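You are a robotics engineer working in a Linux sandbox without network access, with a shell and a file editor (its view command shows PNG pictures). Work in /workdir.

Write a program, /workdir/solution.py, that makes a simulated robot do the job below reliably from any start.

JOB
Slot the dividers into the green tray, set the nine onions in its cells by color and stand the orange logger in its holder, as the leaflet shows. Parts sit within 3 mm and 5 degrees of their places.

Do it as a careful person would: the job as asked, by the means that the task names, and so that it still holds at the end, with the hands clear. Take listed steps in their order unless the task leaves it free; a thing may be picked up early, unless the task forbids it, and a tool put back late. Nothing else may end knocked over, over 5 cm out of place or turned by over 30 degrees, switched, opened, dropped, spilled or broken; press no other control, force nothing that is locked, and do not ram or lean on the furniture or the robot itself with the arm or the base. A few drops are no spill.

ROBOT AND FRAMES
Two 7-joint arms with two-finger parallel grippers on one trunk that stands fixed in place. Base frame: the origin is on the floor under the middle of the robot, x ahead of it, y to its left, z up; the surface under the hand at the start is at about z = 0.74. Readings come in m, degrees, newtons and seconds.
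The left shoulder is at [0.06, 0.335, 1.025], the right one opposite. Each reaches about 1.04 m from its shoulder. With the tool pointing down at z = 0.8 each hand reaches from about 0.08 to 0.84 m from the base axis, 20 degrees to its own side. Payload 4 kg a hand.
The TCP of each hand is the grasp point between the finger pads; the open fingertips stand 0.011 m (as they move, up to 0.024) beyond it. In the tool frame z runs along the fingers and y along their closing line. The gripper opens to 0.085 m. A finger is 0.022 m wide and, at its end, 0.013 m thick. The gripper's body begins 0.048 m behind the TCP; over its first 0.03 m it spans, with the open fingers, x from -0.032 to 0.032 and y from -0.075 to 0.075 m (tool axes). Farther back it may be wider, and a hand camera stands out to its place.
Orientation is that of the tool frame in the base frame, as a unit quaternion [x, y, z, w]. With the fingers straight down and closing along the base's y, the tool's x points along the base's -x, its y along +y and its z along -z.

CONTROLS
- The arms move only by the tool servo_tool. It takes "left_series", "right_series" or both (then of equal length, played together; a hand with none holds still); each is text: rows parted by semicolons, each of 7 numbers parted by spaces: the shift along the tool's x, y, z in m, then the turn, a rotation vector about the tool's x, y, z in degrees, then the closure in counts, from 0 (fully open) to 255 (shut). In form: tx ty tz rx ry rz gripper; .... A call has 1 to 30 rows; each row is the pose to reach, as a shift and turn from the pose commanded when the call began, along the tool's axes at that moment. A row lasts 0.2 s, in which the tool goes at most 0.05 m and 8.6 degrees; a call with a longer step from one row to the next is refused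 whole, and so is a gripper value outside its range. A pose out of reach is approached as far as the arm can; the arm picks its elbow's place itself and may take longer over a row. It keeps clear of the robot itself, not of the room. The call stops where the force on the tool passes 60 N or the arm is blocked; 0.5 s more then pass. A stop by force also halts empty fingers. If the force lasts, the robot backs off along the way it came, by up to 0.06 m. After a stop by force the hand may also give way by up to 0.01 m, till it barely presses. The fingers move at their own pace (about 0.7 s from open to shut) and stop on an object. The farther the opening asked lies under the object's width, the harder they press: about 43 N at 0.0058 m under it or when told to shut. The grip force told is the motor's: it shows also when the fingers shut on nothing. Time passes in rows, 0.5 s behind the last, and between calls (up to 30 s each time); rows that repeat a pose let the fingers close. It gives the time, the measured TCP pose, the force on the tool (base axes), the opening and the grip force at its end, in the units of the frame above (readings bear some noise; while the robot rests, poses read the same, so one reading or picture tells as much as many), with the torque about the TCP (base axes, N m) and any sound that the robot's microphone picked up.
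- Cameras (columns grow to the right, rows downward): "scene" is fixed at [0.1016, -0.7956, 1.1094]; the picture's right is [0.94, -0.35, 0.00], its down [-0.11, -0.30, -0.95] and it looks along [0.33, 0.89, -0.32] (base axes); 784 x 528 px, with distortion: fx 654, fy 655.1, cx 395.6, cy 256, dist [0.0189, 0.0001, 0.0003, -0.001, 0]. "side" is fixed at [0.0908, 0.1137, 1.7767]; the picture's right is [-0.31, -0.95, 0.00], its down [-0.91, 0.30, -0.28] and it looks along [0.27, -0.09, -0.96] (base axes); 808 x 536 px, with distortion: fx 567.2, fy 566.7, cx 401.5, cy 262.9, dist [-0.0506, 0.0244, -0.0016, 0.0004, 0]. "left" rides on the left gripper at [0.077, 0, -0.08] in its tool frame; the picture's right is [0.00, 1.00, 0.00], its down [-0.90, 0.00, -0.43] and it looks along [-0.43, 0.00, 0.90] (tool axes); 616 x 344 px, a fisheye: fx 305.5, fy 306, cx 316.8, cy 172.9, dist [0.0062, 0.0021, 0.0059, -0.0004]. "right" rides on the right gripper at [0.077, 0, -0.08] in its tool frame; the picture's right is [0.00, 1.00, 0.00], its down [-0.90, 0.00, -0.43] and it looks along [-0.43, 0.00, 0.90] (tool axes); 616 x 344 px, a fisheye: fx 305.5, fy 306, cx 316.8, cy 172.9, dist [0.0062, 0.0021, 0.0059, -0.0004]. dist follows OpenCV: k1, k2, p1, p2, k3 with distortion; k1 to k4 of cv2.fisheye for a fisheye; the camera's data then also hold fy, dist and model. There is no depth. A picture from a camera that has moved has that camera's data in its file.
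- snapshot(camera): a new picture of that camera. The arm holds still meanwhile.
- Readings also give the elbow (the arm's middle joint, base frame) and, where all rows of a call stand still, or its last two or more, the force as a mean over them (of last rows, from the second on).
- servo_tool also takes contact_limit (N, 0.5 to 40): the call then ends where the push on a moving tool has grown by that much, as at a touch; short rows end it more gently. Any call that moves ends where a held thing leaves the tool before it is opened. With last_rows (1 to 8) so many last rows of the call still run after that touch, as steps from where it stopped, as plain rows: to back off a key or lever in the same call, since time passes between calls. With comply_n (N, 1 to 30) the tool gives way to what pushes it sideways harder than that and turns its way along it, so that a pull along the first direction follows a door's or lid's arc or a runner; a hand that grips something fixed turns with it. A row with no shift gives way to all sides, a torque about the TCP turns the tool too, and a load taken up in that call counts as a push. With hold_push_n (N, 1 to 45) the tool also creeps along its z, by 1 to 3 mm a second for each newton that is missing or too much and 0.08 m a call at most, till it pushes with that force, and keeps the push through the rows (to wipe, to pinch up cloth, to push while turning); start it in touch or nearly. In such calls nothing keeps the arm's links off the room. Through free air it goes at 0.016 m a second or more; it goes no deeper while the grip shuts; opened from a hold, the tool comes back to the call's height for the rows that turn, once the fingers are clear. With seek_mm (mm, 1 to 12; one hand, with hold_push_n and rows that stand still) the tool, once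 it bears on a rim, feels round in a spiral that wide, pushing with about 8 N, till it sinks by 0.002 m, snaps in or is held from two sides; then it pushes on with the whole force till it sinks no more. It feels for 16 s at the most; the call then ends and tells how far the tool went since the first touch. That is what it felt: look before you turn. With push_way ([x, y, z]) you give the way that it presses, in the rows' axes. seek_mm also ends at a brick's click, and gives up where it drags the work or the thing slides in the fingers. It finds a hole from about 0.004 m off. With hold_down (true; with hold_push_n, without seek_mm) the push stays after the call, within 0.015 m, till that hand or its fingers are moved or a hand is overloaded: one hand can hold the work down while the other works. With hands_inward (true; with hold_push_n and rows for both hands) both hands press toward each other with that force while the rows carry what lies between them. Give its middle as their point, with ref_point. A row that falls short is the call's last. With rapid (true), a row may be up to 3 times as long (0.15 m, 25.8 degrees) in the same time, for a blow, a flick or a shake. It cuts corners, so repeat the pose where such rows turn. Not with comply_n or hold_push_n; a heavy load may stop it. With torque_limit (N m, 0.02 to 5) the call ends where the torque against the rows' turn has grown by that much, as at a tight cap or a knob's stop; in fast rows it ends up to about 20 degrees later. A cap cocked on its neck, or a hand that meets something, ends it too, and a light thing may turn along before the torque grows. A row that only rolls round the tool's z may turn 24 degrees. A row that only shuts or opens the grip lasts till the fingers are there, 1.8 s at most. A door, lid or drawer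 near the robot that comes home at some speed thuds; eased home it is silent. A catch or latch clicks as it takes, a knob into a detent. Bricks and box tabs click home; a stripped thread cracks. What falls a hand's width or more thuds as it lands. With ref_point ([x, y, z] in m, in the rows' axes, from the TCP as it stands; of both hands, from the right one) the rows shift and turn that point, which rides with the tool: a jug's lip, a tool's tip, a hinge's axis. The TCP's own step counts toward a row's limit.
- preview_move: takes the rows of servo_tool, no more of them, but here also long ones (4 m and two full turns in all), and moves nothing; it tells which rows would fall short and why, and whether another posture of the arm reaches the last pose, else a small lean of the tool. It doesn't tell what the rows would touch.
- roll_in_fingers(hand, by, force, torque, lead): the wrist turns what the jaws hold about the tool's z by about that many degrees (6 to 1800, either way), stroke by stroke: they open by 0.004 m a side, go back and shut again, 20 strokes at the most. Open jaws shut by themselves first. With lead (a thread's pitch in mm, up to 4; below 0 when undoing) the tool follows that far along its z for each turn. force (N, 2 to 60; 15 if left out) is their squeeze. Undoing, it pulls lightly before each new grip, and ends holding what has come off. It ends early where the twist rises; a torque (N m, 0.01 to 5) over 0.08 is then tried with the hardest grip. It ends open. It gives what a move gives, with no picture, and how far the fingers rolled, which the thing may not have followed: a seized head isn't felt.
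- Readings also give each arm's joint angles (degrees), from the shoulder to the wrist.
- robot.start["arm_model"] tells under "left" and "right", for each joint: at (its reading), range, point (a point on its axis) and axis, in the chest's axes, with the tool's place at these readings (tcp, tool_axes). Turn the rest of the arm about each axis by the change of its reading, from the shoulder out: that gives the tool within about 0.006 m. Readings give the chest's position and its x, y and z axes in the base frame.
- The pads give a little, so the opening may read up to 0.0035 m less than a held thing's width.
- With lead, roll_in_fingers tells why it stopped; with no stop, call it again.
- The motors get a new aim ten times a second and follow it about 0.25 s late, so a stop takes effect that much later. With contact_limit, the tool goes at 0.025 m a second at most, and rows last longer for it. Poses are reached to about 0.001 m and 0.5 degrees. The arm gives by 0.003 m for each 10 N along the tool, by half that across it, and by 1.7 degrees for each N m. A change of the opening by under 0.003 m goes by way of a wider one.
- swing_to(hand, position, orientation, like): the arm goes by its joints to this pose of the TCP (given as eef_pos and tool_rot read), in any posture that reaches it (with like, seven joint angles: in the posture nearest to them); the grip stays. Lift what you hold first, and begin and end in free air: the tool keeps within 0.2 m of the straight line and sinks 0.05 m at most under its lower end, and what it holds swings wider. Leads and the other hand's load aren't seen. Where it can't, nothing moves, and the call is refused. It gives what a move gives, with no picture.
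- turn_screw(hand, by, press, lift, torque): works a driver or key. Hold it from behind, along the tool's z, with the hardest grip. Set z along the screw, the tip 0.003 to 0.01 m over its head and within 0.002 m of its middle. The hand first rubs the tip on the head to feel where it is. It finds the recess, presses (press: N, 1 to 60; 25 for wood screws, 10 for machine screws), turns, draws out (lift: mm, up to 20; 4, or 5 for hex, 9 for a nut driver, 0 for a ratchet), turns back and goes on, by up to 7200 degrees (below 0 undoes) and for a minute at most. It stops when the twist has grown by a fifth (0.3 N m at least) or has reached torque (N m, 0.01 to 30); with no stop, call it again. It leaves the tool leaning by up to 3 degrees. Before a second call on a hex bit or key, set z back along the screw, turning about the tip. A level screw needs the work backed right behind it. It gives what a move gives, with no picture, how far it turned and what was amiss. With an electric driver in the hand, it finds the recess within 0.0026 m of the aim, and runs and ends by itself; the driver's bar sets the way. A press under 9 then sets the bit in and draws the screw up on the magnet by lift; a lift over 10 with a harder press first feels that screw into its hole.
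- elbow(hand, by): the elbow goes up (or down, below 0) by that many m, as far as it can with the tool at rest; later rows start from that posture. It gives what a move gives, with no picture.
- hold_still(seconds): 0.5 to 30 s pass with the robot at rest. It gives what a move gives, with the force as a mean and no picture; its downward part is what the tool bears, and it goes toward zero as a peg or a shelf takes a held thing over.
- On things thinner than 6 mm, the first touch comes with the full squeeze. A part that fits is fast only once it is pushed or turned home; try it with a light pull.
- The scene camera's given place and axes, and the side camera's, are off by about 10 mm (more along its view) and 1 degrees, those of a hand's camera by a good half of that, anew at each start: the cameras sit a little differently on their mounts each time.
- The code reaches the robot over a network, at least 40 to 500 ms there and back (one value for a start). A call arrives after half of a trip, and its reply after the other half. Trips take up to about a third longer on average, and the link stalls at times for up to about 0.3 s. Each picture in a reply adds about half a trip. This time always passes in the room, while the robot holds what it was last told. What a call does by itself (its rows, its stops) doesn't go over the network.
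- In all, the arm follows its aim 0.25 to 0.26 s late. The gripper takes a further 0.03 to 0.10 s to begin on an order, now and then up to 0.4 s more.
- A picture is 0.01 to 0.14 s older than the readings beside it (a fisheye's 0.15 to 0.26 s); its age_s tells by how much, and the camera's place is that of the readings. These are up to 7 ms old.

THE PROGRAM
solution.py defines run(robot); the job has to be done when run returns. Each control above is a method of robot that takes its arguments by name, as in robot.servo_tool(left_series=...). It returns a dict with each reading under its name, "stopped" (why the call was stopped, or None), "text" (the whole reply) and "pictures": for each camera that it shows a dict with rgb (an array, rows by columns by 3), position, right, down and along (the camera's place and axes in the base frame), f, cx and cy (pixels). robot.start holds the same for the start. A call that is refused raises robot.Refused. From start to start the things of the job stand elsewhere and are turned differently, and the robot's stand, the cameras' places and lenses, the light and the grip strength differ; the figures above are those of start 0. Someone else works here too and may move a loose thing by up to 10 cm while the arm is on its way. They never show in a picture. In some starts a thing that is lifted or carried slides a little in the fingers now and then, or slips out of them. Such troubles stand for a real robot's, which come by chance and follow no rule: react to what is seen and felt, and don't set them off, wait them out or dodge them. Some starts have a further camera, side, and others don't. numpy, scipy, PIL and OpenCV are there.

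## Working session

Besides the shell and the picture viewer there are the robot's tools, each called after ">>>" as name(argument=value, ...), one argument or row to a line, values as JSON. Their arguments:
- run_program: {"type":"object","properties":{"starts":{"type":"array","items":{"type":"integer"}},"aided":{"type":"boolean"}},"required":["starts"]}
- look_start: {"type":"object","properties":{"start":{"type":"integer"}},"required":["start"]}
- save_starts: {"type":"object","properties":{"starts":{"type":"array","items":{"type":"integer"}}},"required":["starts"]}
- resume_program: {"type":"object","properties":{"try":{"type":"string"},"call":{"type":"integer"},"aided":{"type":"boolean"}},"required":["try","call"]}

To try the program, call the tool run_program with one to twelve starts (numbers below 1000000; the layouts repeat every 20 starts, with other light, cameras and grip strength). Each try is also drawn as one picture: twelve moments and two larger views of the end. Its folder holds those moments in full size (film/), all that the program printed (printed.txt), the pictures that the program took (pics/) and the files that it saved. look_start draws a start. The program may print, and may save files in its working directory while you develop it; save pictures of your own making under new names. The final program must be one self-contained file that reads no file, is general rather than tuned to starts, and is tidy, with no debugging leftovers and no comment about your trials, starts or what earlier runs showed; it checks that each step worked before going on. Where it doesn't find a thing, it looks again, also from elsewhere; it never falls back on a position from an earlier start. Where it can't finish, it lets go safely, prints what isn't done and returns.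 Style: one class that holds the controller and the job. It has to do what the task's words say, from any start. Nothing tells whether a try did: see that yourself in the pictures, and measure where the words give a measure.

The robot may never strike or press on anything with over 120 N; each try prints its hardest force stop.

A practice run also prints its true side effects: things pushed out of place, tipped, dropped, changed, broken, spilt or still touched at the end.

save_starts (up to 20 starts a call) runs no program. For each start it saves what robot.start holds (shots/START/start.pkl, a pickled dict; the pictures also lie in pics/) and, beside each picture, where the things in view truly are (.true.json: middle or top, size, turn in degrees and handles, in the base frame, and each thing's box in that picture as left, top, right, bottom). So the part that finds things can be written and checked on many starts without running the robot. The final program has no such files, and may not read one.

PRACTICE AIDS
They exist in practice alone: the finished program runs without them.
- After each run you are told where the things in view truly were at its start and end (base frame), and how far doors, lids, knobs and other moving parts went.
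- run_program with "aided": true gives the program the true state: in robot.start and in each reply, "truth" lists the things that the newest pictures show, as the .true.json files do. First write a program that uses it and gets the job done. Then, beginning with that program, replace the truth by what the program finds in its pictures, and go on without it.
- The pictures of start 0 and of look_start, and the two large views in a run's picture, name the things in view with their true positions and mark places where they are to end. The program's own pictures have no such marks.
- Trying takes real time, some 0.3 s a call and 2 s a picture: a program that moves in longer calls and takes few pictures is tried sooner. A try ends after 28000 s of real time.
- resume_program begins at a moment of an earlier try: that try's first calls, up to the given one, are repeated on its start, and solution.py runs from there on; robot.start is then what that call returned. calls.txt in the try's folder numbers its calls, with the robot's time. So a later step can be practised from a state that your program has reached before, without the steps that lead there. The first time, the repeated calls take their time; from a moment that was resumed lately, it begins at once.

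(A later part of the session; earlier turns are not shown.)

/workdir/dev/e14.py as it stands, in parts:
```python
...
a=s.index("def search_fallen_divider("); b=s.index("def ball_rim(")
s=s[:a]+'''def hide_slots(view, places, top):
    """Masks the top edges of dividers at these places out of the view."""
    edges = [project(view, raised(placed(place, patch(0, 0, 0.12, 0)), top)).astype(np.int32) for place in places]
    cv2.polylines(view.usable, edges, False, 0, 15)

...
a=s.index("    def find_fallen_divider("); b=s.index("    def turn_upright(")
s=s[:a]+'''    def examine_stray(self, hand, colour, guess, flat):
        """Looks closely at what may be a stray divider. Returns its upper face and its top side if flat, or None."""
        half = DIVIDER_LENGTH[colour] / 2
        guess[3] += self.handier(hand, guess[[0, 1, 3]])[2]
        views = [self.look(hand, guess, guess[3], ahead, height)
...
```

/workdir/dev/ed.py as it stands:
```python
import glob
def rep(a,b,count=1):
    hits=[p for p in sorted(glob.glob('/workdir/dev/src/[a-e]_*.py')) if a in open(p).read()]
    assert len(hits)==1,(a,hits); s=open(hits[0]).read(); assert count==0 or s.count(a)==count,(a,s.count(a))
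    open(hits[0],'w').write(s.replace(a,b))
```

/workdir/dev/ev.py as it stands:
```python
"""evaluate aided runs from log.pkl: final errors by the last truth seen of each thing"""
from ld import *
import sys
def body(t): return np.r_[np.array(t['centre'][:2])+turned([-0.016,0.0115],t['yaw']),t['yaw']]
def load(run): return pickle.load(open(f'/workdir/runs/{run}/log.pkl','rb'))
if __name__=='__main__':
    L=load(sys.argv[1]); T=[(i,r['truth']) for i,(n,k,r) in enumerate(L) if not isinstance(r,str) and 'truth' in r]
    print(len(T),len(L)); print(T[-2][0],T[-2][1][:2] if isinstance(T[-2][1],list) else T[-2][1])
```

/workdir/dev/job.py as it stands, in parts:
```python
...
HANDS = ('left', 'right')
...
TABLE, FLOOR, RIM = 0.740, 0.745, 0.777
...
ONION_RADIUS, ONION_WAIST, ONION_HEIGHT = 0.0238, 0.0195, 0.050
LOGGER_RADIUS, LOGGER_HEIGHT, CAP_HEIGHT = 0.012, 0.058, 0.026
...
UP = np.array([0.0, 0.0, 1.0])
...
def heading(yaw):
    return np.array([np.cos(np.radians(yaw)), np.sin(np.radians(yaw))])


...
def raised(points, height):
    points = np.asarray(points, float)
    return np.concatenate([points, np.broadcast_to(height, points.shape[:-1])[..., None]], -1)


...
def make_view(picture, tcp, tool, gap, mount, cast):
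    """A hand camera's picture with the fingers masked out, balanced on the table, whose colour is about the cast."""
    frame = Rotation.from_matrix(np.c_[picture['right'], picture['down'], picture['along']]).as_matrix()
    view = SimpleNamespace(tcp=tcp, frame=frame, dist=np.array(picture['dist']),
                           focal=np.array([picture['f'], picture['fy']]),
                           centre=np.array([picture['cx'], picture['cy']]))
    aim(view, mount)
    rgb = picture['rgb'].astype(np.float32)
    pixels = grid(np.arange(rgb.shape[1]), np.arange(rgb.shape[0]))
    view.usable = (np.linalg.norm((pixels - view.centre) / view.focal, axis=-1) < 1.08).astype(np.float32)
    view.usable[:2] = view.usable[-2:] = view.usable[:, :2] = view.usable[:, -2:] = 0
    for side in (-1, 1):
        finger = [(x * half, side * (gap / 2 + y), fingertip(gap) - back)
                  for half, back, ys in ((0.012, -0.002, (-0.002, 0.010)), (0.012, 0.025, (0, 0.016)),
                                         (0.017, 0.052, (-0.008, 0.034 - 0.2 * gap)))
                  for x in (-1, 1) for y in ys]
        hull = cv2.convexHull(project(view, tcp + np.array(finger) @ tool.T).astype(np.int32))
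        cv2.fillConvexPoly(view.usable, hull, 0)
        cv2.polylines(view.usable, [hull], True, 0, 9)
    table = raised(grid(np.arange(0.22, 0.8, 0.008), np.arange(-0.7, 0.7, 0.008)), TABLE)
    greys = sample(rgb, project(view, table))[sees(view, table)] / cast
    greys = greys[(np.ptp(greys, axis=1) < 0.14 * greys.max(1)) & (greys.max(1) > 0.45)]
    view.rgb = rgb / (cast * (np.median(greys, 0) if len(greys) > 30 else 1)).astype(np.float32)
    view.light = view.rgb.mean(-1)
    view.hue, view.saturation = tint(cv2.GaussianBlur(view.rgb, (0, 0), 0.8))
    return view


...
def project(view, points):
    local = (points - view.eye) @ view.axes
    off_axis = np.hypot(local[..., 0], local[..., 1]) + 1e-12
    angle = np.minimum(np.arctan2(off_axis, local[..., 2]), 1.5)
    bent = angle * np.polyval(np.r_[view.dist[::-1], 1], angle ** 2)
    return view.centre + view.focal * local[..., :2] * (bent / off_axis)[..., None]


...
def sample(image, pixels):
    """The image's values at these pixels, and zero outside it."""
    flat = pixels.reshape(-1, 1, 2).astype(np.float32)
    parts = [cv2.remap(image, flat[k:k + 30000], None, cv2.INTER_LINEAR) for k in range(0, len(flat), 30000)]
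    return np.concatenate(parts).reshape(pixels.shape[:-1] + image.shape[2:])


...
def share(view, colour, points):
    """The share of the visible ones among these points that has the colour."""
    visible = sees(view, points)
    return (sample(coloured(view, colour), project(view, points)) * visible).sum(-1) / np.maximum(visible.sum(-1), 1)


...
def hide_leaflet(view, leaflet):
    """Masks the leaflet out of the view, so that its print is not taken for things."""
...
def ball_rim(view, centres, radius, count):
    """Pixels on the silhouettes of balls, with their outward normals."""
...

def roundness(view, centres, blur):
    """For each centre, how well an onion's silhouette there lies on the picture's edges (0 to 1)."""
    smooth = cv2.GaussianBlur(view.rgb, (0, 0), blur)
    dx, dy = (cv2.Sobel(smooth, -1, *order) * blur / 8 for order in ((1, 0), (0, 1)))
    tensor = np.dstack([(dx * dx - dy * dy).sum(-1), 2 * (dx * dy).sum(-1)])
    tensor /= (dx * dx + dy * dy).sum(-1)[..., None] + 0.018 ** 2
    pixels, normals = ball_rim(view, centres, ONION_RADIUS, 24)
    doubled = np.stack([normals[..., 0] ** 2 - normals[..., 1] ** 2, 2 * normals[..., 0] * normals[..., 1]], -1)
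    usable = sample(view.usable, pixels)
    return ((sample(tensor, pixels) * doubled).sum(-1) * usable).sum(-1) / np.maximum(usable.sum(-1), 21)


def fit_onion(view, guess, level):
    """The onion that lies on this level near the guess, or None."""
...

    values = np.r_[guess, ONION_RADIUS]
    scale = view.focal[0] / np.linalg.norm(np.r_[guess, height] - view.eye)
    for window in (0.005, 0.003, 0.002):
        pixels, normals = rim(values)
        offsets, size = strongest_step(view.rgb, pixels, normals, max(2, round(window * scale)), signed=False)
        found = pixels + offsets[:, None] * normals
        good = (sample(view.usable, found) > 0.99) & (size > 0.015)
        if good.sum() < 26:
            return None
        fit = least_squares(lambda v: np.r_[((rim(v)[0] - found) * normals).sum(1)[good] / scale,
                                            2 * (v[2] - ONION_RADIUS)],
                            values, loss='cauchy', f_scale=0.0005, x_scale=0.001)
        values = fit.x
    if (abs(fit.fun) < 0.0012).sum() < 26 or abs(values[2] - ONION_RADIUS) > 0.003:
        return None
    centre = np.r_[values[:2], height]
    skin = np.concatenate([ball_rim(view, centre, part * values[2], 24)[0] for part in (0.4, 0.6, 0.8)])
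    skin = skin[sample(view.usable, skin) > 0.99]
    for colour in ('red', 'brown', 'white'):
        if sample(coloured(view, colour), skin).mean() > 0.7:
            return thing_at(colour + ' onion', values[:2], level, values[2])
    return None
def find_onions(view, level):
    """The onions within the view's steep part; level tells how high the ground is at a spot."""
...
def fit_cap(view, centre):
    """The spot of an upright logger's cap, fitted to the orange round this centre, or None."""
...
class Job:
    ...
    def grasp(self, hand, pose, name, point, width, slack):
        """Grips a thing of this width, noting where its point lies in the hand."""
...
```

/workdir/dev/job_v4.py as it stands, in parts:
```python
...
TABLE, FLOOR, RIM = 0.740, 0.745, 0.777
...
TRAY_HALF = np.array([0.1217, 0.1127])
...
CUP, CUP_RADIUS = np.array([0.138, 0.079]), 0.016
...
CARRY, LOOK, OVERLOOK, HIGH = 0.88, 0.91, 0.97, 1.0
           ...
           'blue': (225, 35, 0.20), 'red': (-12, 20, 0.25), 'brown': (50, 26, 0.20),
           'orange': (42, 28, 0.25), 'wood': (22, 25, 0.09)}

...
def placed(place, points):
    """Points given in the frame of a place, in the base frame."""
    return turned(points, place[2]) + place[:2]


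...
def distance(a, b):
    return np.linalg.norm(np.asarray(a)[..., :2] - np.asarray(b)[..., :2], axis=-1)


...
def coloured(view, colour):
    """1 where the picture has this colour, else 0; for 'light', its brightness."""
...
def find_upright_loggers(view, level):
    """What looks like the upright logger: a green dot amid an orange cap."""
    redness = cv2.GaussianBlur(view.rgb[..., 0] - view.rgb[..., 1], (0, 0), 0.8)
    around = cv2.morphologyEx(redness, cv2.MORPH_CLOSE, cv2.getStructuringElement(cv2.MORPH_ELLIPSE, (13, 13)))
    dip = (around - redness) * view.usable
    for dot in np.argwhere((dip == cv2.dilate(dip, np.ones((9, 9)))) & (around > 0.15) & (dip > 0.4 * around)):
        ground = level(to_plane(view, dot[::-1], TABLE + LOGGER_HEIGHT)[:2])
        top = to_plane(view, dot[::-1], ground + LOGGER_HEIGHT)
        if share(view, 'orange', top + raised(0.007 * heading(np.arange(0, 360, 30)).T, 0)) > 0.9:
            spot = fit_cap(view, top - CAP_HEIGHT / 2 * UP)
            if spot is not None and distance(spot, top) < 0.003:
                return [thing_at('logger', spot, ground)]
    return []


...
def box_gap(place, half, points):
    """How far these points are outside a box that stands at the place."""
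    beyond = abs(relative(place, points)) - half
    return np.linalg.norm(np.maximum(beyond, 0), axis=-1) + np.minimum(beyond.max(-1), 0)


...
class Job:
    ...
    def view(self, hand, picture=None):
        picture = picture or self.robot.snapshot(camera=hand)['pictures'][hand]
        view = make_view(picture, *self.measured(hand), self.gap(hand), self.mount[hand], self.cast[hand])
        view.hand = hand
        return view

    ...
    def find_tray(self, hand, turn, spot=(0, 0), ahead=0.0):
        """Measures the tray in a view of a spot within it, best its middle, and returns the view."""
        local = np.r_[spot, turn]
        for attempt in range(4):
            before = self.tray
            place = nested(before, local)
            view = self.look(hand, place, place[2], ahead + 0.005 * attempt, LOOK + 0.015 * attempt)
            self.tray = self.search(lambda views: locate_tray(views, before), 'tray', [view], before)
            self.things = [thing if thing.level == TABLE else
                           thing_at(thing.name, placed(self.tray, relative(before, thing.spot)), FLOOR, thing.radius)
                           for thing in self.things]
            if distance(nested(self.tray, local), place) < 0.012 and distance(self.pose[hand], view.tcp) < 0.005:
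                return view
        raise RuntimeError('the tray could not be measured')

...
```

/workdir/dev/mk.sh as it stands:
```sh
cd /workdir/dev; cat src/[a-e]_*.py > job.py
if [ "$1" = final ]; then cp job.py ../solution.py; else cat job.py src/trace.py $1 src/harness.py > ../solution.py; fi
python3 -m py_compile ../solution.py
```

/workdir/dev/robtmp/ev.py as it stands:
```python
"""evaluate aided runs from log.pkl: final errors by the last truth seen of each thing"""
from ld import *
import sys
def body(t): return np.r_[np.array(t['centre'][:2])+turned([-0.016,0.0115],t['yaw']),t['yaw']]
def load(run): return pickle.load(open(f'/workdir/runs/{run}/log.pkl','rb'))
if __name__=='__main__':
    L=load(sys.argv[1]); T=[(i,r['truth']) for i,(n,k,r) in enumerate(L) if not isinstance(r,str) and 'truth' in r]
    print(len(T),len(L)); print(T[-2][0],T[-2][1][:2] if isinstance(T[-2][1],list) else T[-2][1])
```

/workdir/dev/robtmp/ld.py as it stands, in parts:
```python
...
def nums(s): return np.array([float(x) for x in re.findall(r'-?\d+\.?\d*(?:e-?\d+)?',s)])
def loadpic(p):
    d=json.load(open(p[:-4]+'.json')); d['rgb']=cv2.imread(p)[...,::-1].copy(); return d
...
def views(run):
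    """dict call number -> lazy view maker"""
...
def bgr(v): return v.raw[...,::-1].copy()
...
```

```bash
cd /workdir/dev; sed -n '665,674p;1100,1135p;1488,1506p' /workdir/runs/034_start715/trace.txt | cut -c1-230; cat > t64.py <<'E'
from ev import *
out,get=views('034_start715'); L=load('034_start715')
for n in (291,308,313):
    for t in L[n][2]['truth']:
        if 'brown onion' in t['name'] or 'tray' in t['name']: print(n,t['name'],t['centre'],t['yaw'],t['tilt'],t.get('size'))
print([np.percentile(loadpic('/workdir/runs/034_start715/pics/000_%s.png'%h)['rgb'],75,(0,1)) for h in HANDS], get(308).mount, get(39).mount)
E
python3 t64.py
```

```text
      #313 snap right
      = find_upright_loggers(view, level) -> []
      = find_fallen_loggers(view, level) -> []
      = find_onions(view, level) -> [<red 0.5260 0.0323 z0.745 r0.0232>, <brown 0.5363 0.1086 z0.745 r0.0243>, <red 0.4567 0.1185 z0.745 r0.0241>]
      > grasp(right, [  0.5357   0.1065   0.7785 220.7786   0.    ], brown onion, [0.5363 0.1086 0.7645], 0.0486, 0.005)
        #314 r t627 [0.5501, 0.0865, 0.8805] F [0.17, 0.28, -0.22] M [0.0, 0.0, -0.02] gap 0.0542 J [ 30  57 -27  51  23  77  71] 
        #315 r t630 [0.5356, 0.1072, 0.8797] F [-1.4, 0.1, 0.4] M [0.0, 0.0, -0.03] gap 0.0542 J [ 39  55 -10  50   8  75  -6] 
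        #316 r t632 [0.5369, 0.108, 0.8191] F [-0.2, 0.1, -0.1] M [0.03, -0.01, 0.03] gap 0.0542 J [39 58 -9 54  8 68 -6] 
        #317 r t634 [0.5362, 0.1067, 0.7927] F [0.9, -0.2, 0.4] M [0.0, -0.05, -0.05] gap 0.0542 J [39 60 -9 56  9 64 -6] STOP row 9 (right hand): the force on the tool changed by as much as 
      ! grasp RuntimeError('the fingers met something above the brown onion')
      #490 l t1001 [0.2725, 0.0896, 0.9108] F [-0.7, 0.2, -0.7] M [0.01, -0.02, 0.02] gap 0.0424 J [ 32  14 -20 120   6  47 -16] 
      #491 snap left
      = fit_tray([view], [  0.4572   0.1183 171.6355]) -> [[  0.4565   0.1185 171.5774], None]
    = find_upright_loggers(view, level) -> []
    = find_fallen_loggers(view, level) -> []
    = find_onions(view, level) -> [<brown 0.3670 0.0557 z0.745 r0.0241>, <white 0.3789 0.1303 z0.745 r0.0222>, <red 0.3882 0.2048 z0.745 r0.0239>]
    > find_tray(left, -31.5774, [0.138, 0.079], 0.07)
      #492 l t1004 [0.3025, 0.0653, 0.9092] F [-0.7, 0.0, -0.5] M [-0.02, 0.02, -0.02] gap 0.0419 J [ 32  18 -19 114   8  49 -16] 
      #493 snap left
      = fit_tray([view], [  0.4565   0.1185 171.5774]) -> [[  0.4569   0.1183 171.6025], None]
    = find_upright_loggers(view, level) -> []
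    = find_fallen_loggers(view, level) -> []
    = find_onions(view, level) -> [<brown 0.3677 0.0554 z0.745 r0.0243>, <red 0.4568 0.1198 z0.745 r0.0227>, <white 0.3791 0.1302 z0.745 r0.0222>]
    > find_tray(left, -31.6025, [0.138, 0.079], -0.01)
      #494 l t1007 [0.242, 0.1168, 0.9097] F [0.0, -1.1, 0.4] M [0.01, 0.0, -0.01] gap 0.0419 J [ 31   9 -21 127   5  45 -14] 
      #495 snap left
      = fit_tray([view], [  0.4569   0.1183 171.6025]) -> [[  0.4587   0.1179 171.3569], None]
    = find_upright_loggers(view, level) -> []
    = find_fallen_loggers(view, level) -> []
    = find_onions(view, level) -> [<white 0.3786 0.1301 z0.745 r0.0218>, <red 0.3861 0.2034 z0.745 r0.0248>]
  < inspect_seat False
! fill_seat RuntimeError('the logger is off its place')
> fill_seat(logger, [0.138, 0.079], 0.002)
  > inspect_seat(logger, [0.138, 0.079], 0.006)
    > find_tray(left, -31.3569, [0.138, 0.079], 0.03)
      #496 l t1009 [0.2746, 0.0903, 0.9088] F [-0.1, 0.3, -0.8] M [-0.02, -0.02, -0.02] gap 0.0419 J [ 32  14 -20 120   6  47 -15] 
      #497 snap left
      = fit_tray([view], [  0.4587   0.1179 171.3569]) -> [[  0.4567   0.1183 171.5621], None]
    = find_upright_loggers(view, level) -> []
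    = find_fallen_loggers(view, level) -> []
    = find_onions(view, level) -> [<brown 0.3673 0.0554 z0.745 r0.0241>, <white 0.3791 0.1301 z0.745 r0.0222>, <red 0.3893 0.2048 z0.745 r0.0237>]
  < inspect_seat False
  > bring(logger, [0.138, 0.079])
    > choose(logger, [0.138, 0.079])
      #498 l t1013 [0.2581, 0.0871, 0.9709] F [0.1, 0.5, 0.6] M [-0.01, -0.01, 0.04] gap 0.0419 J [ 38   7 -14 115   2  59 -64] 
      #499 snap left
      = search_tray([view], array) -> None
      #647 l t1329 [0.4412, 0.1269, 0.9712] F [0.0, 1.7, -0.1] M [-0.02, -0.03, 0.0] gap 0.0418 J [ 21  21 -10  95   4  64  -3] 
      #648 snap left
      = fit_tray([view], [  0.4568   0.1183 171.6524]) -> [[  0.4564   0.1183 171.6223], None]
      #649 l t1332 [0.2309, 0.0466, 0.9395] F [-1.1, 0.5, -0.3] M [-0.01, 0.02, 0.0] gap 0.0418 J [ 53  11  -7 116   2  53 -71] 
      #650 snap left
      = fit_tray([view], [  0.4564   0.1183 171.6223]) -> None
      = search_tray([view], array) -> None
      #651 l t1336 [0.4415, 0.1267, 0.9678] F [0.2, -0.1, -0.5] M [0.01, 0.01, -0.03] gap 0.0425 J [26 21 -2 95  1 64  0] 
      #652 snap left
      = fit_tray([view], [  0.4564   0.1183 171.6223]) -> [[  0.4573   0.1184 171.6816], None]
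      #653 l t1339 [0.239, 0.0492, 0.9551] F [-0.2, -0.1, -0.3] M [-0.01, -0.02, -0.02] gap 0.0418 J [ 67  10  11 114  -2  56 -65] 
      #654 snap left
      = fit_tray([view], [  0.4573   0.1184 171.6816]) -> None
      = search_tray([view], array) -> None
      #655 l t1342 [0.4424, 0.1278, 0.969] F [0.1, 0.2, -0.1] M [0.01, 0.02, -0.01] gap 0.0418 J [ 21  22 -10  95   4  64  -3] 
      #656 snap left
      = fit_tray([view], [  0.4573   0.1184 171.6816]) -> [[  0.4571   0.1185 171.7314], None]
    ! find_tray RuntimeError('the tray could not be measured')
291 trial tray [0.443, 0.131, 0.758] 172.0 0 [0.275, 0.248, 0.037]
291 small brown onion [0.524, -0.277, 0.762] -104.0 0 [0.048, 0.049, 0.043]
291 small brown onion [0.61, -0.06, 0.762] 7.0 0 [0.048, 0.049, 0.043]
291 small brown onion [0.368, 0.054, 0.767] -127.0 0 [0.048, 0.049, 0.043]
308 trial tray [0.443, 0.131, 0.758] 172.0 0 [0.275, 0.248, 0.037]
308 small brown onion [0.524, -0.277, 0.762] -104.0 0 [0.048, 0.049, 0.043]
308 small brown onion [0.536, 0.109, 0.767] 79.0 0 [0.048, 0.049, 0.043]
308 small brown onion [0.368, 0.054, 0.767] -127.0 0 [0.048, 0.049, 0.043]
313 trial tray [0.443, 0.131, 0.758] 172.0 0 [0.275, 0.248, 0.037]
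313 small brown onion [0.524, -0.277, 0.762] -104.0 0 [0.048, 0.049, 0.043]
313 small brown onion [0.536, 0.109, 0.767] 79.0 0 [0.048, 0.049, 0.043]
313 small brown onion [0.368, 0.054, 0.767] -127.0 0 [0.048, 0.049, 0.043]
[array([255., 255., 254.]), array([213., 194., 172.])] [ 0.0005 -0.0285 -0.1071  0.0112 -0.0023  0.0001] [ 0.0008 -0.0347 -0.0989  0.001   0.0073 -0.0041]
```

```bash
cd /workdir/dev; sed -n '690,790p' /workdir/runs/034_start715/trace.txt | grep "grasp(\|STOP" | cut -c1-170; grep -h -A5 "> grasp(.*onion.*0.005)" /workdir/runs/0[012]*/trace.txt | grep -c "grasp("; for f in /workdir/runs/0[012]*/trace.txt; do n=$(grep -c "> grasp(.*onion.*0.00[45])" $f); m=$(grep -c "! grasp.*met something above the .* onion" $f); [ $n -gt 0 ] && echo $f $n $m; done; cat > t65.py <<'E'
from ev import *
out,get=views('034_start715')
ims=[bgr(get(n)) for n in (313,491,495,650)]
cv2.imwrite('/workdir/view/a.png',np.vstack([np.hstack(ims[:2]),np.hstack(ims[2:])]))
E
python3 t65.py
```

```text
      > grasp(right, [  0.5357   0.1061   0.7785 220.7904   0.    ], brown onion, [0.5363 0.1085 0.7645], 0.0485, 0.005)
        #327 r t660 [0.536, 0.1051, 0.7931] F [0.4, -0.5, 0.5] M [-0.01, 0.0, 0.0] gap 0.0538 J [39 60 -9 56  8 65 -6] STOP row 9 (right hand): the force on the tool chan
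      > grasp(right, [  0.5357   0.1063   0.7785 220.757    0.    ], brown onion, [0.5361 0.1084 0.7645], 0.0487, 0.005)
        #337 r t684 [0.5355, 0.1084, 0.7942] F [0.4, -0.2, 0.8] M [0.06, 0.0, -0.01] gap 0.0537 J [39 60 -9 56  9 65 -7] STOP row 9 (right hand): the force on the tool ch
      > grasp(right, [  0.536    0.1062   0.7785 302.7231   0.    ], brown onion, [0.5361 0.1086 0.7645], 0.0485, 0.005)
        #347 r t704 [0.5356, 0.1047, 0.7953] F [0.0, -0.3, -0.1] M [-0.03, 0.0, 0.01] gap 0.0539 J [ 32  62 -25  56  24  67  68] STOP row 8 (right hand): the force on the
      > grasp(right, [  0.5358   0.1067   0.7785 220.8342   0.    ], brown onion, [0.5359 0.1085 0.7645], 0.0486, 0.005)
        #357 r t731 [0.5374, 0.1081, 0.7948] F [0.3, 0.7, 0.0] M [0.0, -0.03, 0.03] gap 0.0539 J [39 60 -8 56  8 65 -6] STOP row 8 (right hand): the force on the tool cha
24
/workdir/runs/014_start15/trace.txt 1 0
/workdir/runs/015_start0/trace.txt 3 0
/workdir/runs/015_start2/trace.txt 3 0
/workdir/runs/015_start7/trace.txt 4 1
/workdir/runs/015_start9/trace.txt 5 0
/workdir/runs/019_start116/trace.txt 1 0
/workdir/runs/020_start123/trace.txt 2 0
/workdir/runs/020_start144/trace.txt 1 0
/workdir/runs/020_start147/trace.txt 1 0
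/workdir/runs/021_start200/trace.txt 1 0
/workdir/runs/021_start202/trace.txt 1 0
/workdir/runs/021_start211/trace.txt 1 0
```

View /workdir/view/a.png

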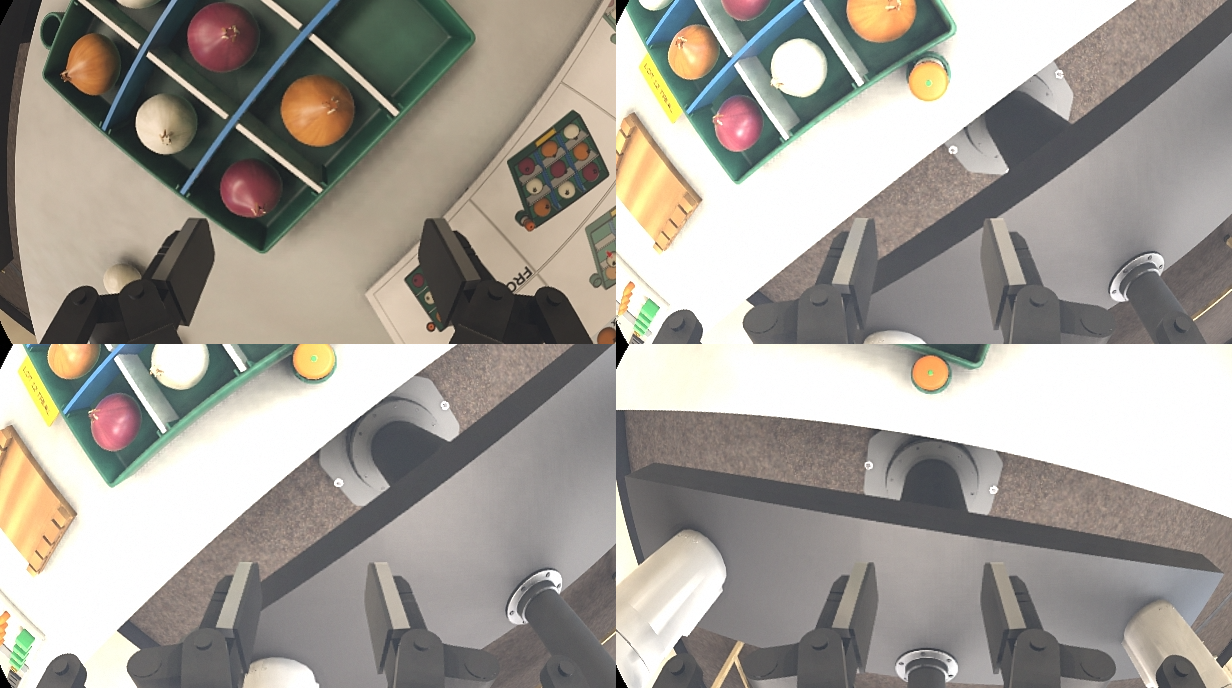

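```bash
cd /workdir/dev; sed -n '1135,1490p' /workdir/runs/034_start715/trace.txt | grep -v "#[0-9]\|find_onions\|fit_tray\|find_tray\|-> \[\]" | cut -c1-170 | head -30; cat > t66.py <<'E'
from ev import *
out,get=views('034_start715'); tiles=[]
for n in (491,493,495,497):
    v=get(n); top=np.array([0.310,0.061,FLOOR+LOGGER_HEIGHT]); p=project(v,top); x,y=np.round(p).astype(int)
    redness = cv2.GaussianBlur(v.rgb[..., 0] - v.rgb[..., 1], (0, 0), 0.8)
    around = cv2.morphologyEx(redness, cv2.MORPH_CLOSE, cv2.getStructuringElement(cv2.MORPH_ELLIPSE, (13, 13)))
    dip=around-redness; w=dip[max(y-4,0):y+5,x-4:x+5]
    ring=top + raised(0.007 * heading(np.arange(0, 360, 30)).T, 0)
    print(n,p,'around',around[y,x],'dip',w.max(),'share',share(v,'orange',ring),'hue',sample(v.hue,project(v,ring)).round(),'cap',fit_cap(v,top-0.013*UP), sample(v.raw,project(v,ring))[0])
E
python3 t66.py
```

```text
      > park()
      = find_upright_loggers(view, level) -> [<logger 0.3081 0.0605 z0.745 r0.0120>]
      = find_fallen_loggers(view, level) -> [<logger 0.3757 -0.5771 z0.740 r0.0120 lying0>]
    < choose <logger 0.3757 -0.5771 z0.740 r0.0120 lying0>
    > take(<logger 0.3757 -0.5771 z0.740 r0.0120 lying0>, <logger 0.3087 0.0604 z0.745 r0.0120>)
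    > take(<logger 0.3081 0.0605 z0.745 r0.0120>, <logger 0.3087 0.0604 z0.745 r0.0120>)
      = find_upright_loggers(view, level) -> [<logger 0.3072 0.0598 z0.745 r0.0120>]
      > grasp(right, [  0.3072   0.0598   0.809  210.       0.    ], logger, [0.3072 0.0598 0.79  ], 0.024, 0.018)
    < take {cost=13.9383 pick={cost=0.7306 hand=right pose=[  0.3072   0.0598   0.809  210.       0.    ] thing=<logger 0.3072 0.0598 z0.745 r0.0120>} place={cost=0.0 han
    > lower(right, [  0.3574  -0.1628   0.8032 210.       0.1108])
    < lower True
    > release(right, 0.018)
    > choose(logger, [0.138, 0.079])
    < choose <logger 0.3566 -0.1633 z0.740 r0.0120>
    > take(<logger 0.3566 -0.1633 z0.740 r0.0120>, <logger 0.3087 0.0604 z0.745 r0.0120>)
      = find_upright_loggers(view, level) -> [<logger 0.3575 -0.1614 z0.740 r0.0120>]
      > grasp(right, [  0.3575  -0.1614   0.804  210.       0.    ], logger, [ 0.3575 -0.1614  0.785 ], 0.024, 0.018)
    < take {cost=0.7305 pick={cost=0.0 hand=right pose=[  0.3575  -0.1614   0.804  210.       0.    ] thing=<logger 0.3575 -0.1614 z0.740 r0.0120>} place={cost=0.7305 han
    > lower(right, [  0.3087   0.0605   0.8091 210.0509   0.0295])
    < lower True
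    > release(right, 0.018)
  > inspect_seat(logger, [0.138, 0.079], 0.006)
    = find_upright_loggers(view, level) -> [<logger 0.3092 0.0610 z0.745 r0.0120>]
  < inspect_seat True
> fill_seat(brown onion, [0.08, 0.074], 0.0026)
  > inspect_seat(brown onion, [0.08, 0.074], 0.0026)
    = find_upright_loggers(view, level) -> [<logger 0.3096 0.0611 z0.745 r0.0120>]
  < inspect_seat True
> fill_seat(white onion, [0.0, 0.074], 0.0026)
  > inspect_seat(white onion, [0.0, 0.074], 0.0026)
491 [310.3397  81.2464] around 0.098350875 dip 0.43694693 share 0.234375 hue [71. 69. 68. 69. 72. 77. 82. 85. 81. 77. 73. 71.] cap [0.3087 0.0608] [255 221 118]
493 [311.0739 142.8535] around 0.008819597 dip 0.20084485 share 0.0 hue [80. 76. 76. 80. 82. 88. 90. 90. 90. 90. 85. 80.] cap [0.3092 0.0604] [255 237 129]
495 [311.7669  13.1792] around 0.0990908 dip 0.4593753 share 0.2727272727272727 hue [73. 67. 68. 70. 71. 75. 78. 80. 80. 79. 76. 73.] cap [0.3088 0.0608] [255 222 113]
497 [312.9329  83.9726] around 0.10774654 dip 0.44930616 share 0.4166666666666667 hue [66. 66. 66. 67. 70. 74. 80. 84. 81. 75. 70. 67.] cap [0.3089 0.0606] [255 212 116]
```

```bash
cd /workdir/dev; cat > e18.py <<'E'
from ed import *
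rep('''    """What looks like the upright logger: a green dot amid an orange cap."""
    redness = cv2.GaussianBlur(view.rgb[..., 0] - view.rgb[..., 1], (0, 0), 0.8)
    around = cv2.morphologyEx(redness, cv2.MORPH_CLOSE, cv2.getStructuringElement(cv2.MORPH_ELLIPSE, (13, 13)))
    dip = (around - redness) * view.usable
    for dot in np.argwhere((dip == cv2.dilate(dip, np.ones((9, 9)))) & (around > 0.15) & (dip > 0.4 * around)):
''','''    """What looks like the upright logger: a green dot amid an orange cap, which bright light turns yellow."""
    redness = cv2.GaussianBlur(view.rgb[..., 0] - view.rgb[..., 1], (0, 0), 0.8)
    disc = cv2.getStructuringElement(cv2.MORPH_ELLIPSE, (13, 13))
    around, amid = (cv2.morphologyEx(image, cv2.MORPH_CLOSE, disc) for image in (redness, coloured(view, 'cap')))
    dip = (around - redness) * amid * view.usable
    for dot in np.argwhere((dip == cv2.dilate(dip, np.ones((9, 9)))) & (dip > np.maximum(0.4 * around, 0.06))):
''')
rep("if share(view, 'orange', top +","if share(view, 'cap', top +")
rep("'orange': (42, 28, 0.25),","'orange': (42, 28, 0.25), 'cap': (56, 42, 0.25),")
rep("ahead + 0.005 * attempt, LOOK","ahead + 0.015 * attempt, LOOK")
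E
python3 e18.py; sh mk.sh
cat > t67.py <<'E'
from ev import *
import job_v4, sys, time
tot=same=0
for d in sorted(glob.glob('/workdir/runs/0[123]*'))[int(sys.argv[1])::2]:
    run=os.path.basename(d)
    if run[:3] not in ('019','020','021','034'): continue
    out,get=views(run); L=load(run); txt=open(d+'/trace.txt').read()
    tr=[nums(m)[-3:] for m in re.findall(r'= fit_tray\(\[view\], .*?\) -> \[\[(.*?)\]',txt)][-1]
    level=lambda s: np.where((box_gap(tr,TRAY_HALF,s)<0)|(distance(s,placed(tr,CUP))<CUP_RADIUS),FLOOR,TABLE)
    for n in list(out)[:14]+list(out)[30:110]:
        v=get(n); a=job_v4.find_upright_loggers(v,level); b=find_upright_loggers(v,level); tot+=bool(a)
        if bool(a)!=bool(b) or (a and distance(a[0].spot,b[0].spot)>0.001):
            print(run,n,[x.spot for x in a],[x.spot for x in b],[t['centre'] for t in L[n][2].get('truth',[]) if 'logger' in t['name']],flush=True)
print('found by old',tot)
E
(OMP_NUM_THREADS=1 python3 t67.py 0 > o1.txt 2>&1 &) ; OMP_NUM_THREADS=1 python3 t67.py 1 > o2.txt 2>&1; sleep 15; cat o1.txt o2.txt | cut -c1-150
```

```text
found by old 316
found by old 301
```

```bash
cd /workdir/dev; cat > t68.py <<'E'
from ev import *
tiles=[]
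for run in ('034_start715',):
    out,get=views(run); L=load(run)
    level=lambda s: np.full(np.shape(s)[:-1],TABLE)
    for n in out:
        if out[n][0]!='left' or n>260: continue
        T=[np.array(t['centre']) for t in L[n][2].get('truth',[]) if 'white onion' in t['name'] and t['centre'][2]<0.763]
        if not T: continue
        v=get(n); F=find_onions(v,level)
        for c in T:
            if distance(c,v.eye)>1.2*(v.eye[2]-0.76) or sample(v.usable, ball_rim(v,c,0.026,16)[0]).min()<0.99: continue
            x,y=np.round(project(v,c)).astype(int); im=cv2.getRectSubPix(bgr(v),(100,100),(float(x),float(y))); im=cv2.resize(im,None,fx=1.6,fy=1.6)
            f=fit_onion(v,c[:2],TABLE)
            cv2.putText(im,'%d %s r%.2f %s'%(n,any(distance(t.spot,c)<0.01 for t in F),roundness(v,raised(c[None,:2],TABLE+ONION_WAIST),1.3)[0], f and round(1e3*distance(f.spot,c),1)),(0,12),0,0.4,(0,0,255)); tiles.append(im)
print(len(tiles)); tiles=tiles[:21]; tiles+=[tiles[0]*0]*(-len(tiles)%7)
cv2.imwrite('/workdir/view/a.png',np.vstack([np.hstack(tiles[k:k+7]) for k in range(0,len(tiles),7)]))
out,get=views('034_start715')
print([find_upright_loggers(get(n),lambda s:FLOOR)[0].spot for n in (491,493,495,497)])
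E
python3 t68.py
```

```text
22
[array([0.3087, 0.0608]), array([0.3092, 0.0604]), array([0.3088, 0.0608]), array([0.3089, 0.0606])]
```

View /workdir/view/a.png

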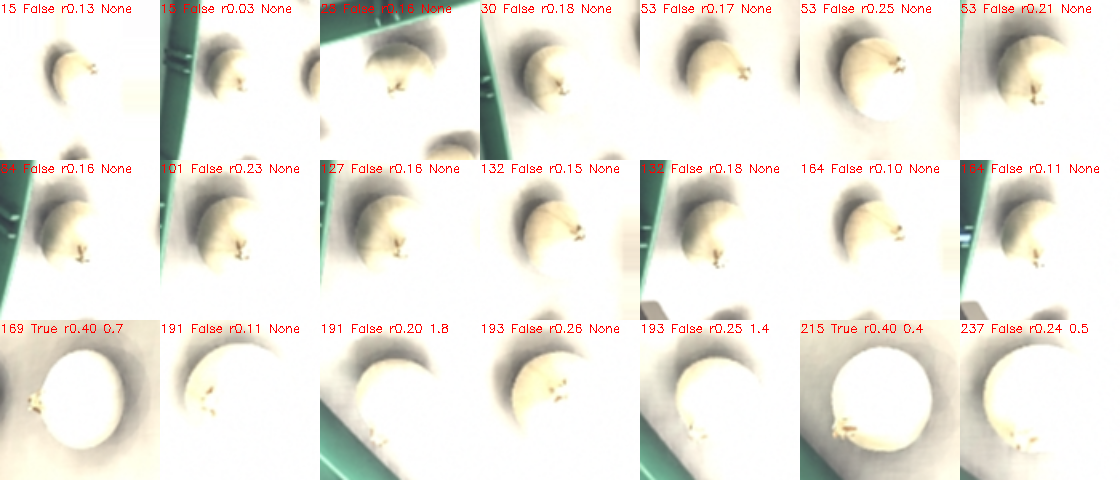

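```bash
cd /workdir/dev; cp -r src src_v4c; cp job.py job_v4c.py; cat > e19.py <<'E'
from ed import *
rep('''    view.light = view.rgb.mean(-1)
''','''    view.light = view.rgb.mean(-1)
    view.glare = (cv2.blur(rgb.min(-1), (5, 5)) > 240).astype(np.float32)
''')
rep('''    usable = sample(view.usable, pixels)
    return ((sample(tensor, pixels) * doubled).sum(-1) * usable).sum(-1) / np.maximum(usable.sum(-1), 21)
''','''    usable = sample(view.usable, pixels)
    count = np.maximum(usable.sum(-1), 21) * showing(view, pixels)
    return ((sample(tensor, pixels) * doubled).sum(-1) * usable).sum(-1) / count
''')
rep('''def roundness(view''','''def showing(view, pixels):
    """The share of an outline that can be expected to show, where glare hides the rest."""
    return np.maximum(1 - sample(view.glare, pixels).mean(-1), 0.45)


def roundness(view''')
rep('''        if good.sum() < 26:
''','''        needed = 26 * showing(view, pixels)
        if good.sum() < needed:
''')
rep("(abs(fit.fun) < 0.0012).sum() < 26 or","(abs(fit.fun) < 0.0012).sum() < needed or")
E
python3 e19.py; sh mk.sh
cat > t69.py <<'E'
from ev import *
import job_v4c
run='034_start715'; out,get=views(run); L=load(run); tr=np.array([0.4565,0.118,171.8])
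level=lambda s: np.where((box_gap(tr,TRAY_HALF,s)<0),FLOOR,TABLE); S={'old':[0,0,[]],'new':[0,0,[]]}; tot=0
for n in out:
    if out[n][0]!='left' or n>520: continue
    A=[t for t in L[n][2].get('truth',[]) if 'onion' in t['name']]
    v=get(n); rack=np.array([0.455,0.408,-3.]); hide_leaflet(v,np.array([0.7,0.183,-92.]))
    T=[np.array(t['centre']) for t in A if 'white' in t['name'] and t['centre'][2]<0.763]
    T=[c for c in T if distance(c,v.eye)<1.2*(v.eye[2]-0.76) and sample(v.usable, ball_rim(v,c,0.026,16)[0]).min()>0.99]; tot+=len(T)
    for k,f in (('old',job_v4c.find_onions),('new',find_onions)):
        F=f(v,level)
        for t in F:
            d=min([distance(t.spot,a['centre']) for a in A if t.name in a['name']]+[1])
            if d>0.006: print(k,n,'false',t.name,t.spot,round(d,3))
            elif any(distance(t.spot,c)<0.01 for c in T): S[k][0]+=1; S[k][2].append(round(1e3*d,1))
print(tot,S)
E
OMP_NUM_THREADS=1 python3 t69.py
```

```text
new 11 false white onion [0.2914 0.036 ] 0.189
new 11 false white onion [0.3642 0.2941] 0.356
new 13 false white onion [0.3531 0.3786] 0.44
new 15 false white onion [ 0.3661 -0.0152] 0.1
new 15 false white onion [0.5467 0.2565] 0.316
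new 15 false white onion [0.4121 0.2648] 0.317
new 15 false white onion [0.5443 0.3173] 0.375
new 15 false white onion [0.3773 0.3808] 0.437
new 28 false white onion [ 0.4202 -0.0271] 0.046
new 28 false white onion [0.2941 0.1621] 0.268
new 28 false white onion [0.2983 0.2061] 0.302
new 28 false white onion [0.309  0.2451] 0.33
new 30 false white onion [ 0.4356 -0.1744] 0.019
new 30 false white onion [ 0.3051 -0.001 ] 0.163
new 30 false white onion [0.3038 0.1992] 0.293
new 32 false white onion [ 0.305  -0.0689] 0.157
new 32 false white onion [ 0.4318 -0.0115] 0.047
new 32 false white onion [0.3019 0.1787] 0.277
new 32 false white onion [0.3052 0.2266] 0.316
new 34 false white onion [ 0.5942 -0.0043] 0.14
new 34 false white onion [0.2988 0.1367] 0.246
new 34 false white onion [0.3011 0.1653] 0.267
new 34 false white onion [0.5339 0.2756] 0.332
new 37 false white onion [0.3006 0.1277] 0.238
new 37 false white onion [0.4174 0.2794] 0.33
new 37 false white onion [0.4952 0.2887] 0.338
new 37 false white onion [0.4645 0.2945] 0.343
new 39 false white onion [ 0.5554 -0.0308] 0.096
new 39 false white onion [0.2978 0.0235] 0.178
new 39 false white onion [0.2967 0.1079] 0.227
new 42 false white onion [0.5534 0.2643] 0.326
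new 42 false white onion [0.443  0.2794] 0.328
new 42 false white onion [0.3705 0.3384] 0.397
new 42 false brown onion [0.5013 0.3683] 0.442
new 42 false white onion [0.3382 0.4158] 0.48
new 42 false white onion [0.4793 0.6612] 0.709
new 44 false white onion [0.5546 0.2611] 0.323
new 44 false white onion [0.439  0.2799] 0.329
new 44 false white onion [0.3721 0.3749] 0.432
new 44 false brown onion [0.4343 0.3728] 0.467
new 44 false brown onion [0.4373 0.41  ] 0.501
new 44 false white onion [0.3357 0.4154] 0.48
new 44 false white onion [0.3523 0.4531] 0.513
new 53 false white onion [ 0.4303 -0.015 ] 0.045
new 63 false white onion [0.3018 0.1278] 0.237
new 63 false white onion [0.5003 0.2875] 0.338
new 65 false white onion [ 0.4262 -0.015 ] 0.048
new 65 false white onion [0.2981 0.0259] 0.179
new 65 false white onion [0.2971 0.1068] 0.225
new 65 false white onion [0.2993 0.1285] 0.239
new 68 false white onion [0.3018 0.1276] 0.237
new 68 false white onion [0.54   0.2589] 0.317
new 68 false white onion [0.419  0.2797] 0.33
new 68 false white onion [0.4758 0.2942] 0.343
new 68 false white onion [0.5658 0.3687] 0.43
new 70 false white onion [0.2991 0.1003] 0.219
new 70 false white onion [0.4207 0.2856] 0.336
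new 70 false white onion [0.5346 0.2944] 0.35
new 73 false white onion [0.5513 0.2619] 0.323
new 73 false white onion [0.419  0.3235] 0.374
new 73 false white onion [0.371  0.3388] 0.397
new 73 false white onion [0.3418 0.4542] 0.516
new 73 false white onion [0.3495 0.4913] 0.551
new 73 false white onion [0.4672 0.6718] 0.72
new 75 false white onion [0.5558 0.2577] 0.32
new 75 false white onion [0.4298 0.2759] 0.325
new 75 false white onion [0.5601 0.3915] 0.451
new 84 false white onion [ 0.5196 -0.0396] 0.059
new 84 false white onion [ 0.4291 -0.0283] 0.038
new 84 false white onion [0.4824 0.2894] 0.338
new 84 false white onion [0.5599 0.3625] 0.422
old 94 false brown onion [0.4965 0.3558] 0.431
new 94 false white onion [0.3019 0.1276] 0.237
new 94 false white onion [0.541  0.2585] 0.317
new 94 false white onion [0.4889 0.2894] 0.339
new 94 false brown onion [0.4965 0.3558] 0.431
new 94 false white onion [0.5498 0.3647] 0.422
new 96 false white onion [0.2996 0.1012] 0.22
old 99 false brown onion [0.4995 0.3497] 0.424
new 99 false white onion [ 0.3778 -0.0133] 0.09
new 99 false white onion [0.3005 0.1207] 0.233
new 99 false white onion [0.4684 0.2951] 0.343
new 99 false brown onion [0.4995 0.3497] 0.424
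new 101 false white onion [ 0.3807 -0.0157] 0.087
new 101 false white onion [0.2985 0.185 ] 0.284
new 101 false white onion [0.543  0.2584] 0.317
new 101 false white onion [0.4685 0.2944] 0.342
new 104 false white onion [0.5554 0.265 ] 0.327
new 104 false white onion [0.3587 0.4121] 0.471
new 104 false white onion [0.346  0.4539] 0.515
new 106 false white onion [0.5579 0.3949] 0.453
new 106 false white onion [0.3572 0.4114] 0.471
new 106 false white onion [0.3499 0.4897] 0.549
new 106 false white onion [0.4644 0.6757] 0.724
new 115 false white onion [0.2942 0.0307] 0.184
new 115 false white onion [0.6293 0.139 ] 0.252
new 115 false white onion [0.6328 0.1735] 0.28
new 125 false white onion [ 0.3038 -0.1212] 0.153
new 125 false white onion [ 0.4037 -0.0206] 0.064
new 125 false white onion [ 0.3637 -0.014 ] 0.103
new 125 false white onion [ 0.3013 -0.0018] 0.166
old 127 false white onion [0.3849 0.0646] 0.136
new 127 false white onion [ 0.5408 -0.155 ] 0.01
new 127 false white onion [ 0.5189 -0.035 ] 0.059
new 127 false white onion [ 0.3826 -0.0139] 0.085
new 127 false white onion [0.2973 0.1728] 0.275
new 127 false white onion [0.3074 0.2263] 0.314
new 127 false white onion [0.5465 0.2563] 0.316
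new 127 false white onion [0.4756 0.2928] 0.341
new 130 false white onion [ 0.3034 -0.1207] 0.154
new 130 false white onion [ 0.4203 -0.0202] 0.049
new 130 false white onion [0.2997 0.1144] 0.229
new 130 false white onion [0.4611 0.2947] 0.343
new 132 false white onion [ 0.5704 -0.0299] 0.111
new 132 false white onion [0.4855 0.2916] 0.34
new 132 false white onion [0.5557 0.3579] 0.417
old 135 false brown onion [0.5098 0.4516] 0.521
new 135 false white onion [0.553  0.2631] 0.324
new 135 false white onion [0.4472 0.2784] 0.327
new 135 false white onion [0.3727 0.3754] 0.433
new 135 false white onion [0.3586 0.4111] 0.47
new 135 false white onion [0.556  0.4419] 0.499
new 135 false brown onion [0.5098 0.4516] 0.521
new 135 false white onion [0.3603 0.4582] 0.516
new 135 false white onion [0.4662 0.6703] 0.718
new 137 false white onion [0.3605 0.406 ] 0.465
new 137 false white onion [0.3477 0.4574] 0.518
new 137 false white onion [0.4659 0.7145] 0.762
old 139 false brown onion [0.4422 0.4541] 0.541
new 139 false white onion [0.5563 0.2657] 0.328
new 139 false white onion [0.3713 0.3754] 0.433
new 139 false white onion [0.5575 0.3945] 0.453
new 139 false white onion [0.3739 0.4107] 0.467
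new 139 false white onion [0.5512 0.4415] 0.498
new 139 false white onion [0.3762 0.451 ] 0.506
new 139 false brown onion [0.4416 0.4578] 0.545
new 139 false white onion [0.4459 0.665 ] 0.713
new 139 false white onion [0.4632 0.6711] 0.719
old 141 false brown onion [0.5105 0.4517] 0.521
old 141 false brown onion [0.4407 0.4558] 0.543
new 141 false white onion [0.3594 0.4115] 0.471
new 141 false brown onion [0.5105 0.4517] 0.521
new 141 false brown onion [0.4407 0.4558] 0.543
new 141 false white onion [0.4636 0.6731] 0.721
new 141 false white onion [0.4666 0.7205] 0.768
old 143 false brown onion [0.5116 0.4503] 0.52
new 143 false white onion [0.3714 0.3752] 0.433
new 143 false white onion [0.5584 0.3941] 0.453
new 143 false white onion [0.3571 0.4104] 0.47
new 143 false brown onion [0.5116 0.4503] 0.52
new 143 false white onion [0.3507 0.457 ] 0.517
new 143 false white onion [0.5611 0.4613] 0.519
new 152 false white onion [0.3024 0.1877] 0.284
old 162 false brown onion [0.4994 0.3477] 0.422
new 162 false white onion [ 0.3036 -0.122 ] 0.153
new 162 false white onion [ 0.4562 -0.0543] 0.008
new 162 false white onion [ 0.4221 -0.0224] 0.047
new 162 false white onion [ 0.3653 -0.0148] 0.101
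new 162 false white onion [0.4619 0.2939] 0.342
new 162 false brown onion [0.4994 0.3477] 0.422
new 164 false white onion [ 0.581  -0.0203] 0.123
new 164 false white onion [0.4849 0.2907] 0.34
new 166 false white onion [0.293  0.0265] 0.184
new 166 false white onion [0.2901 0.0953] 0.223
new 169 false white onion [ 0.2833 -0.1536] 0.168
new 169 false white onion [ 0.5347 -0.1467] 0.007
new 178 false white onion [ 0.304  -0.0065] 0.162
new 178 false white onion [0.3004 0.1122] 0.227
new 178 false white onion [0.5405 0.2561] 0.314
new 178 false white onion [0.4762 0.2902] 0.339
new 186 false white onion [0.2935 0.028 ] 0.184
new 186 false white onion [0.3056 0.0981] 0.213
new 186 false white onion [0.4307 0.2861] 0.335
new 188 false white onion [ 0.3027 -0.0947] 0.164
new 191 false white onion [ 0.4568 -0.3357] 0.172
new 191 false white onion [ 0.4743 -0.0525] 0.014
new 191 false white onion [ 0.606  -0.0033] 0.152
old 193 false red onion [ 0.4453 -0.2856] 0.013
new 193 false white onion [ 0.4674 -0.0506] 0.007
new 193 false white onion [ 0.5662 -0.0433] 0.105
new 193 false white onion [ 0.5177 -0.0404] 0.057
new 193 false white onion [ 0.3109 -0.0386] 0.15
new 202 false white onion [ 0.3025 -0.0066] 0.164
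new 202 false white onion [0.299  0.1005] 0.142
new 202 false white onion [0.5411 0.2563] 0.146
new 202 false white onion [0.4779 0.2884] 0.124
new 212 false white onion [0.3138 0.0032] 0.138
new 215 false white onion [ 0.3802 -0.0224] 0.085
new 215 false white onion [0.2958 0.0083] 0.154
new 215 false white onion [0.2956 0.0885] 0.157
new 215 false white onion [0.2964 0.1148] 0.166
new 224 false white onion [0.3006 0.1162] 0.163
new 232 false white onion [ 0.4326 -0.015 ] 0.044
new 232 false white onion [0.314 0.003] 0.138
new 234 false white onion [0.2933 0.024 ] 0.154
new 234 false white onion [0.2923 0.1095] 0.167
new 237 false white onion [ 0.4337 -0.0218] 0.038
new 239 false white onion [0.3005 0.1413] 0.176
new 241 false white onion [ 0.4397 -0.0227] 0.033
new 241 false white onion [0.2986 0.1388] 0.176
new 405 false white onion [0.4062 0.2649] 0.139
new 408 false white onion [ 0.4569 -0.1659] 0.006
new 410 false white onion [0.3012 0.0115] 0.141
new 412 false white onion [ 0.46   -0.1652] 0.009
new 421 false white onion [ 0.4553 -0.0347] 0.078
new 423 false white onion [ 0.4587 -0.1643] 0.008
new 432 false white onion [0.3014 0.0119] 0.141
new 434 false white onion [ 0.4612 -0.1654] 0.01
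new 443 false white onion [0.3014 0.0106] 0.142
new 445 false white onion [ 0.4598 -0.1663] 0.009
new 445 false white onion [0.3005 0.0104] 0.142
new 461 false white onion [0.382  0.2497] 0.074
new 461 false white onion [0.5393 0.2555] 0.142
new 461 false white onion [0.3631 0.2891] 0.118
new 461 false white onion [0.4762 0.2888] 0.12
new 469 false white onion [0.3034 0.2269] 0.124
new 469 false white onion [0.5548 0.2436] 0.065
new 471 false white onion [0.2866 0.0292] 0.136
new 474 false white onion [0.5048 0.5026] 0.326
old 483 false white onion [0.3598 0.1969] 0.071
new 483 false white onion [0.2999 0.1096] 0.081
new 483 false white onion [0.3013 0.1313] 0.078
new 483 false white onion [0.3598 0.1969] 0.071
new 495 false white onion [0.281  0.0926] 0.105
new 497 false white onion [0.431  0.2863] 0.158
new 499 false white onion [0.2831 0.0916] 0.103
new 499 false white onion [0.3131 0.1162] 0.067
new 501 false white onion [0.284  0.0927] 0.102
new 503 false white onion [0.3136 0.123 ] 0.066
new 503 false white onion [0.6356 0.179 ] 0.089
new 505 false white onion [0.3045 0.2037] 0.106
new 505 false white onion [0.3066 0.2311] 0.125
new 507 false white onion [0.5548 0.2511] 0.072
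new 509 false white onion [0.4372 0.6697] 0.503
new 509 false white onion [0.465  0.6806] 0.508
new 513 false white onion [0.5529 0.2701] 0.091
new 513 false white onion [0.4671 0.6607] 0.488
new 513 false white onion [0.3039 0.6923] 0.568
new 513 false white onion [0.4153 0.7044] 0.542
new 513 false white onion [0.4154 0.753 ] 0.589
new 513 false white onion [0.4784 0.7947] 0.62
new 515 false white onion [0.5788 0.2503] 0.078
new 517 false white onion [0.7091 0.3763] 0.255
new 517 false white onion [0.4594 0.6818] 0.51
31 {'old': [3, 0, [np.float64(0.7), np.float64(0.4), np.float64(0.2)]], 'new': [7, 0, [np.float64(0.7), np.float64(0.4), np.float64(0.5), np.float64(2.2), np.float64(2.7), np.float64(3.3), np.float64(0.2)]]}
```

```bash
cd /workdir/dev; rm -rf src; cp -r src_v4c src; sh mk.sh x7.py; grep -c glare job.py
```

```text
0
```

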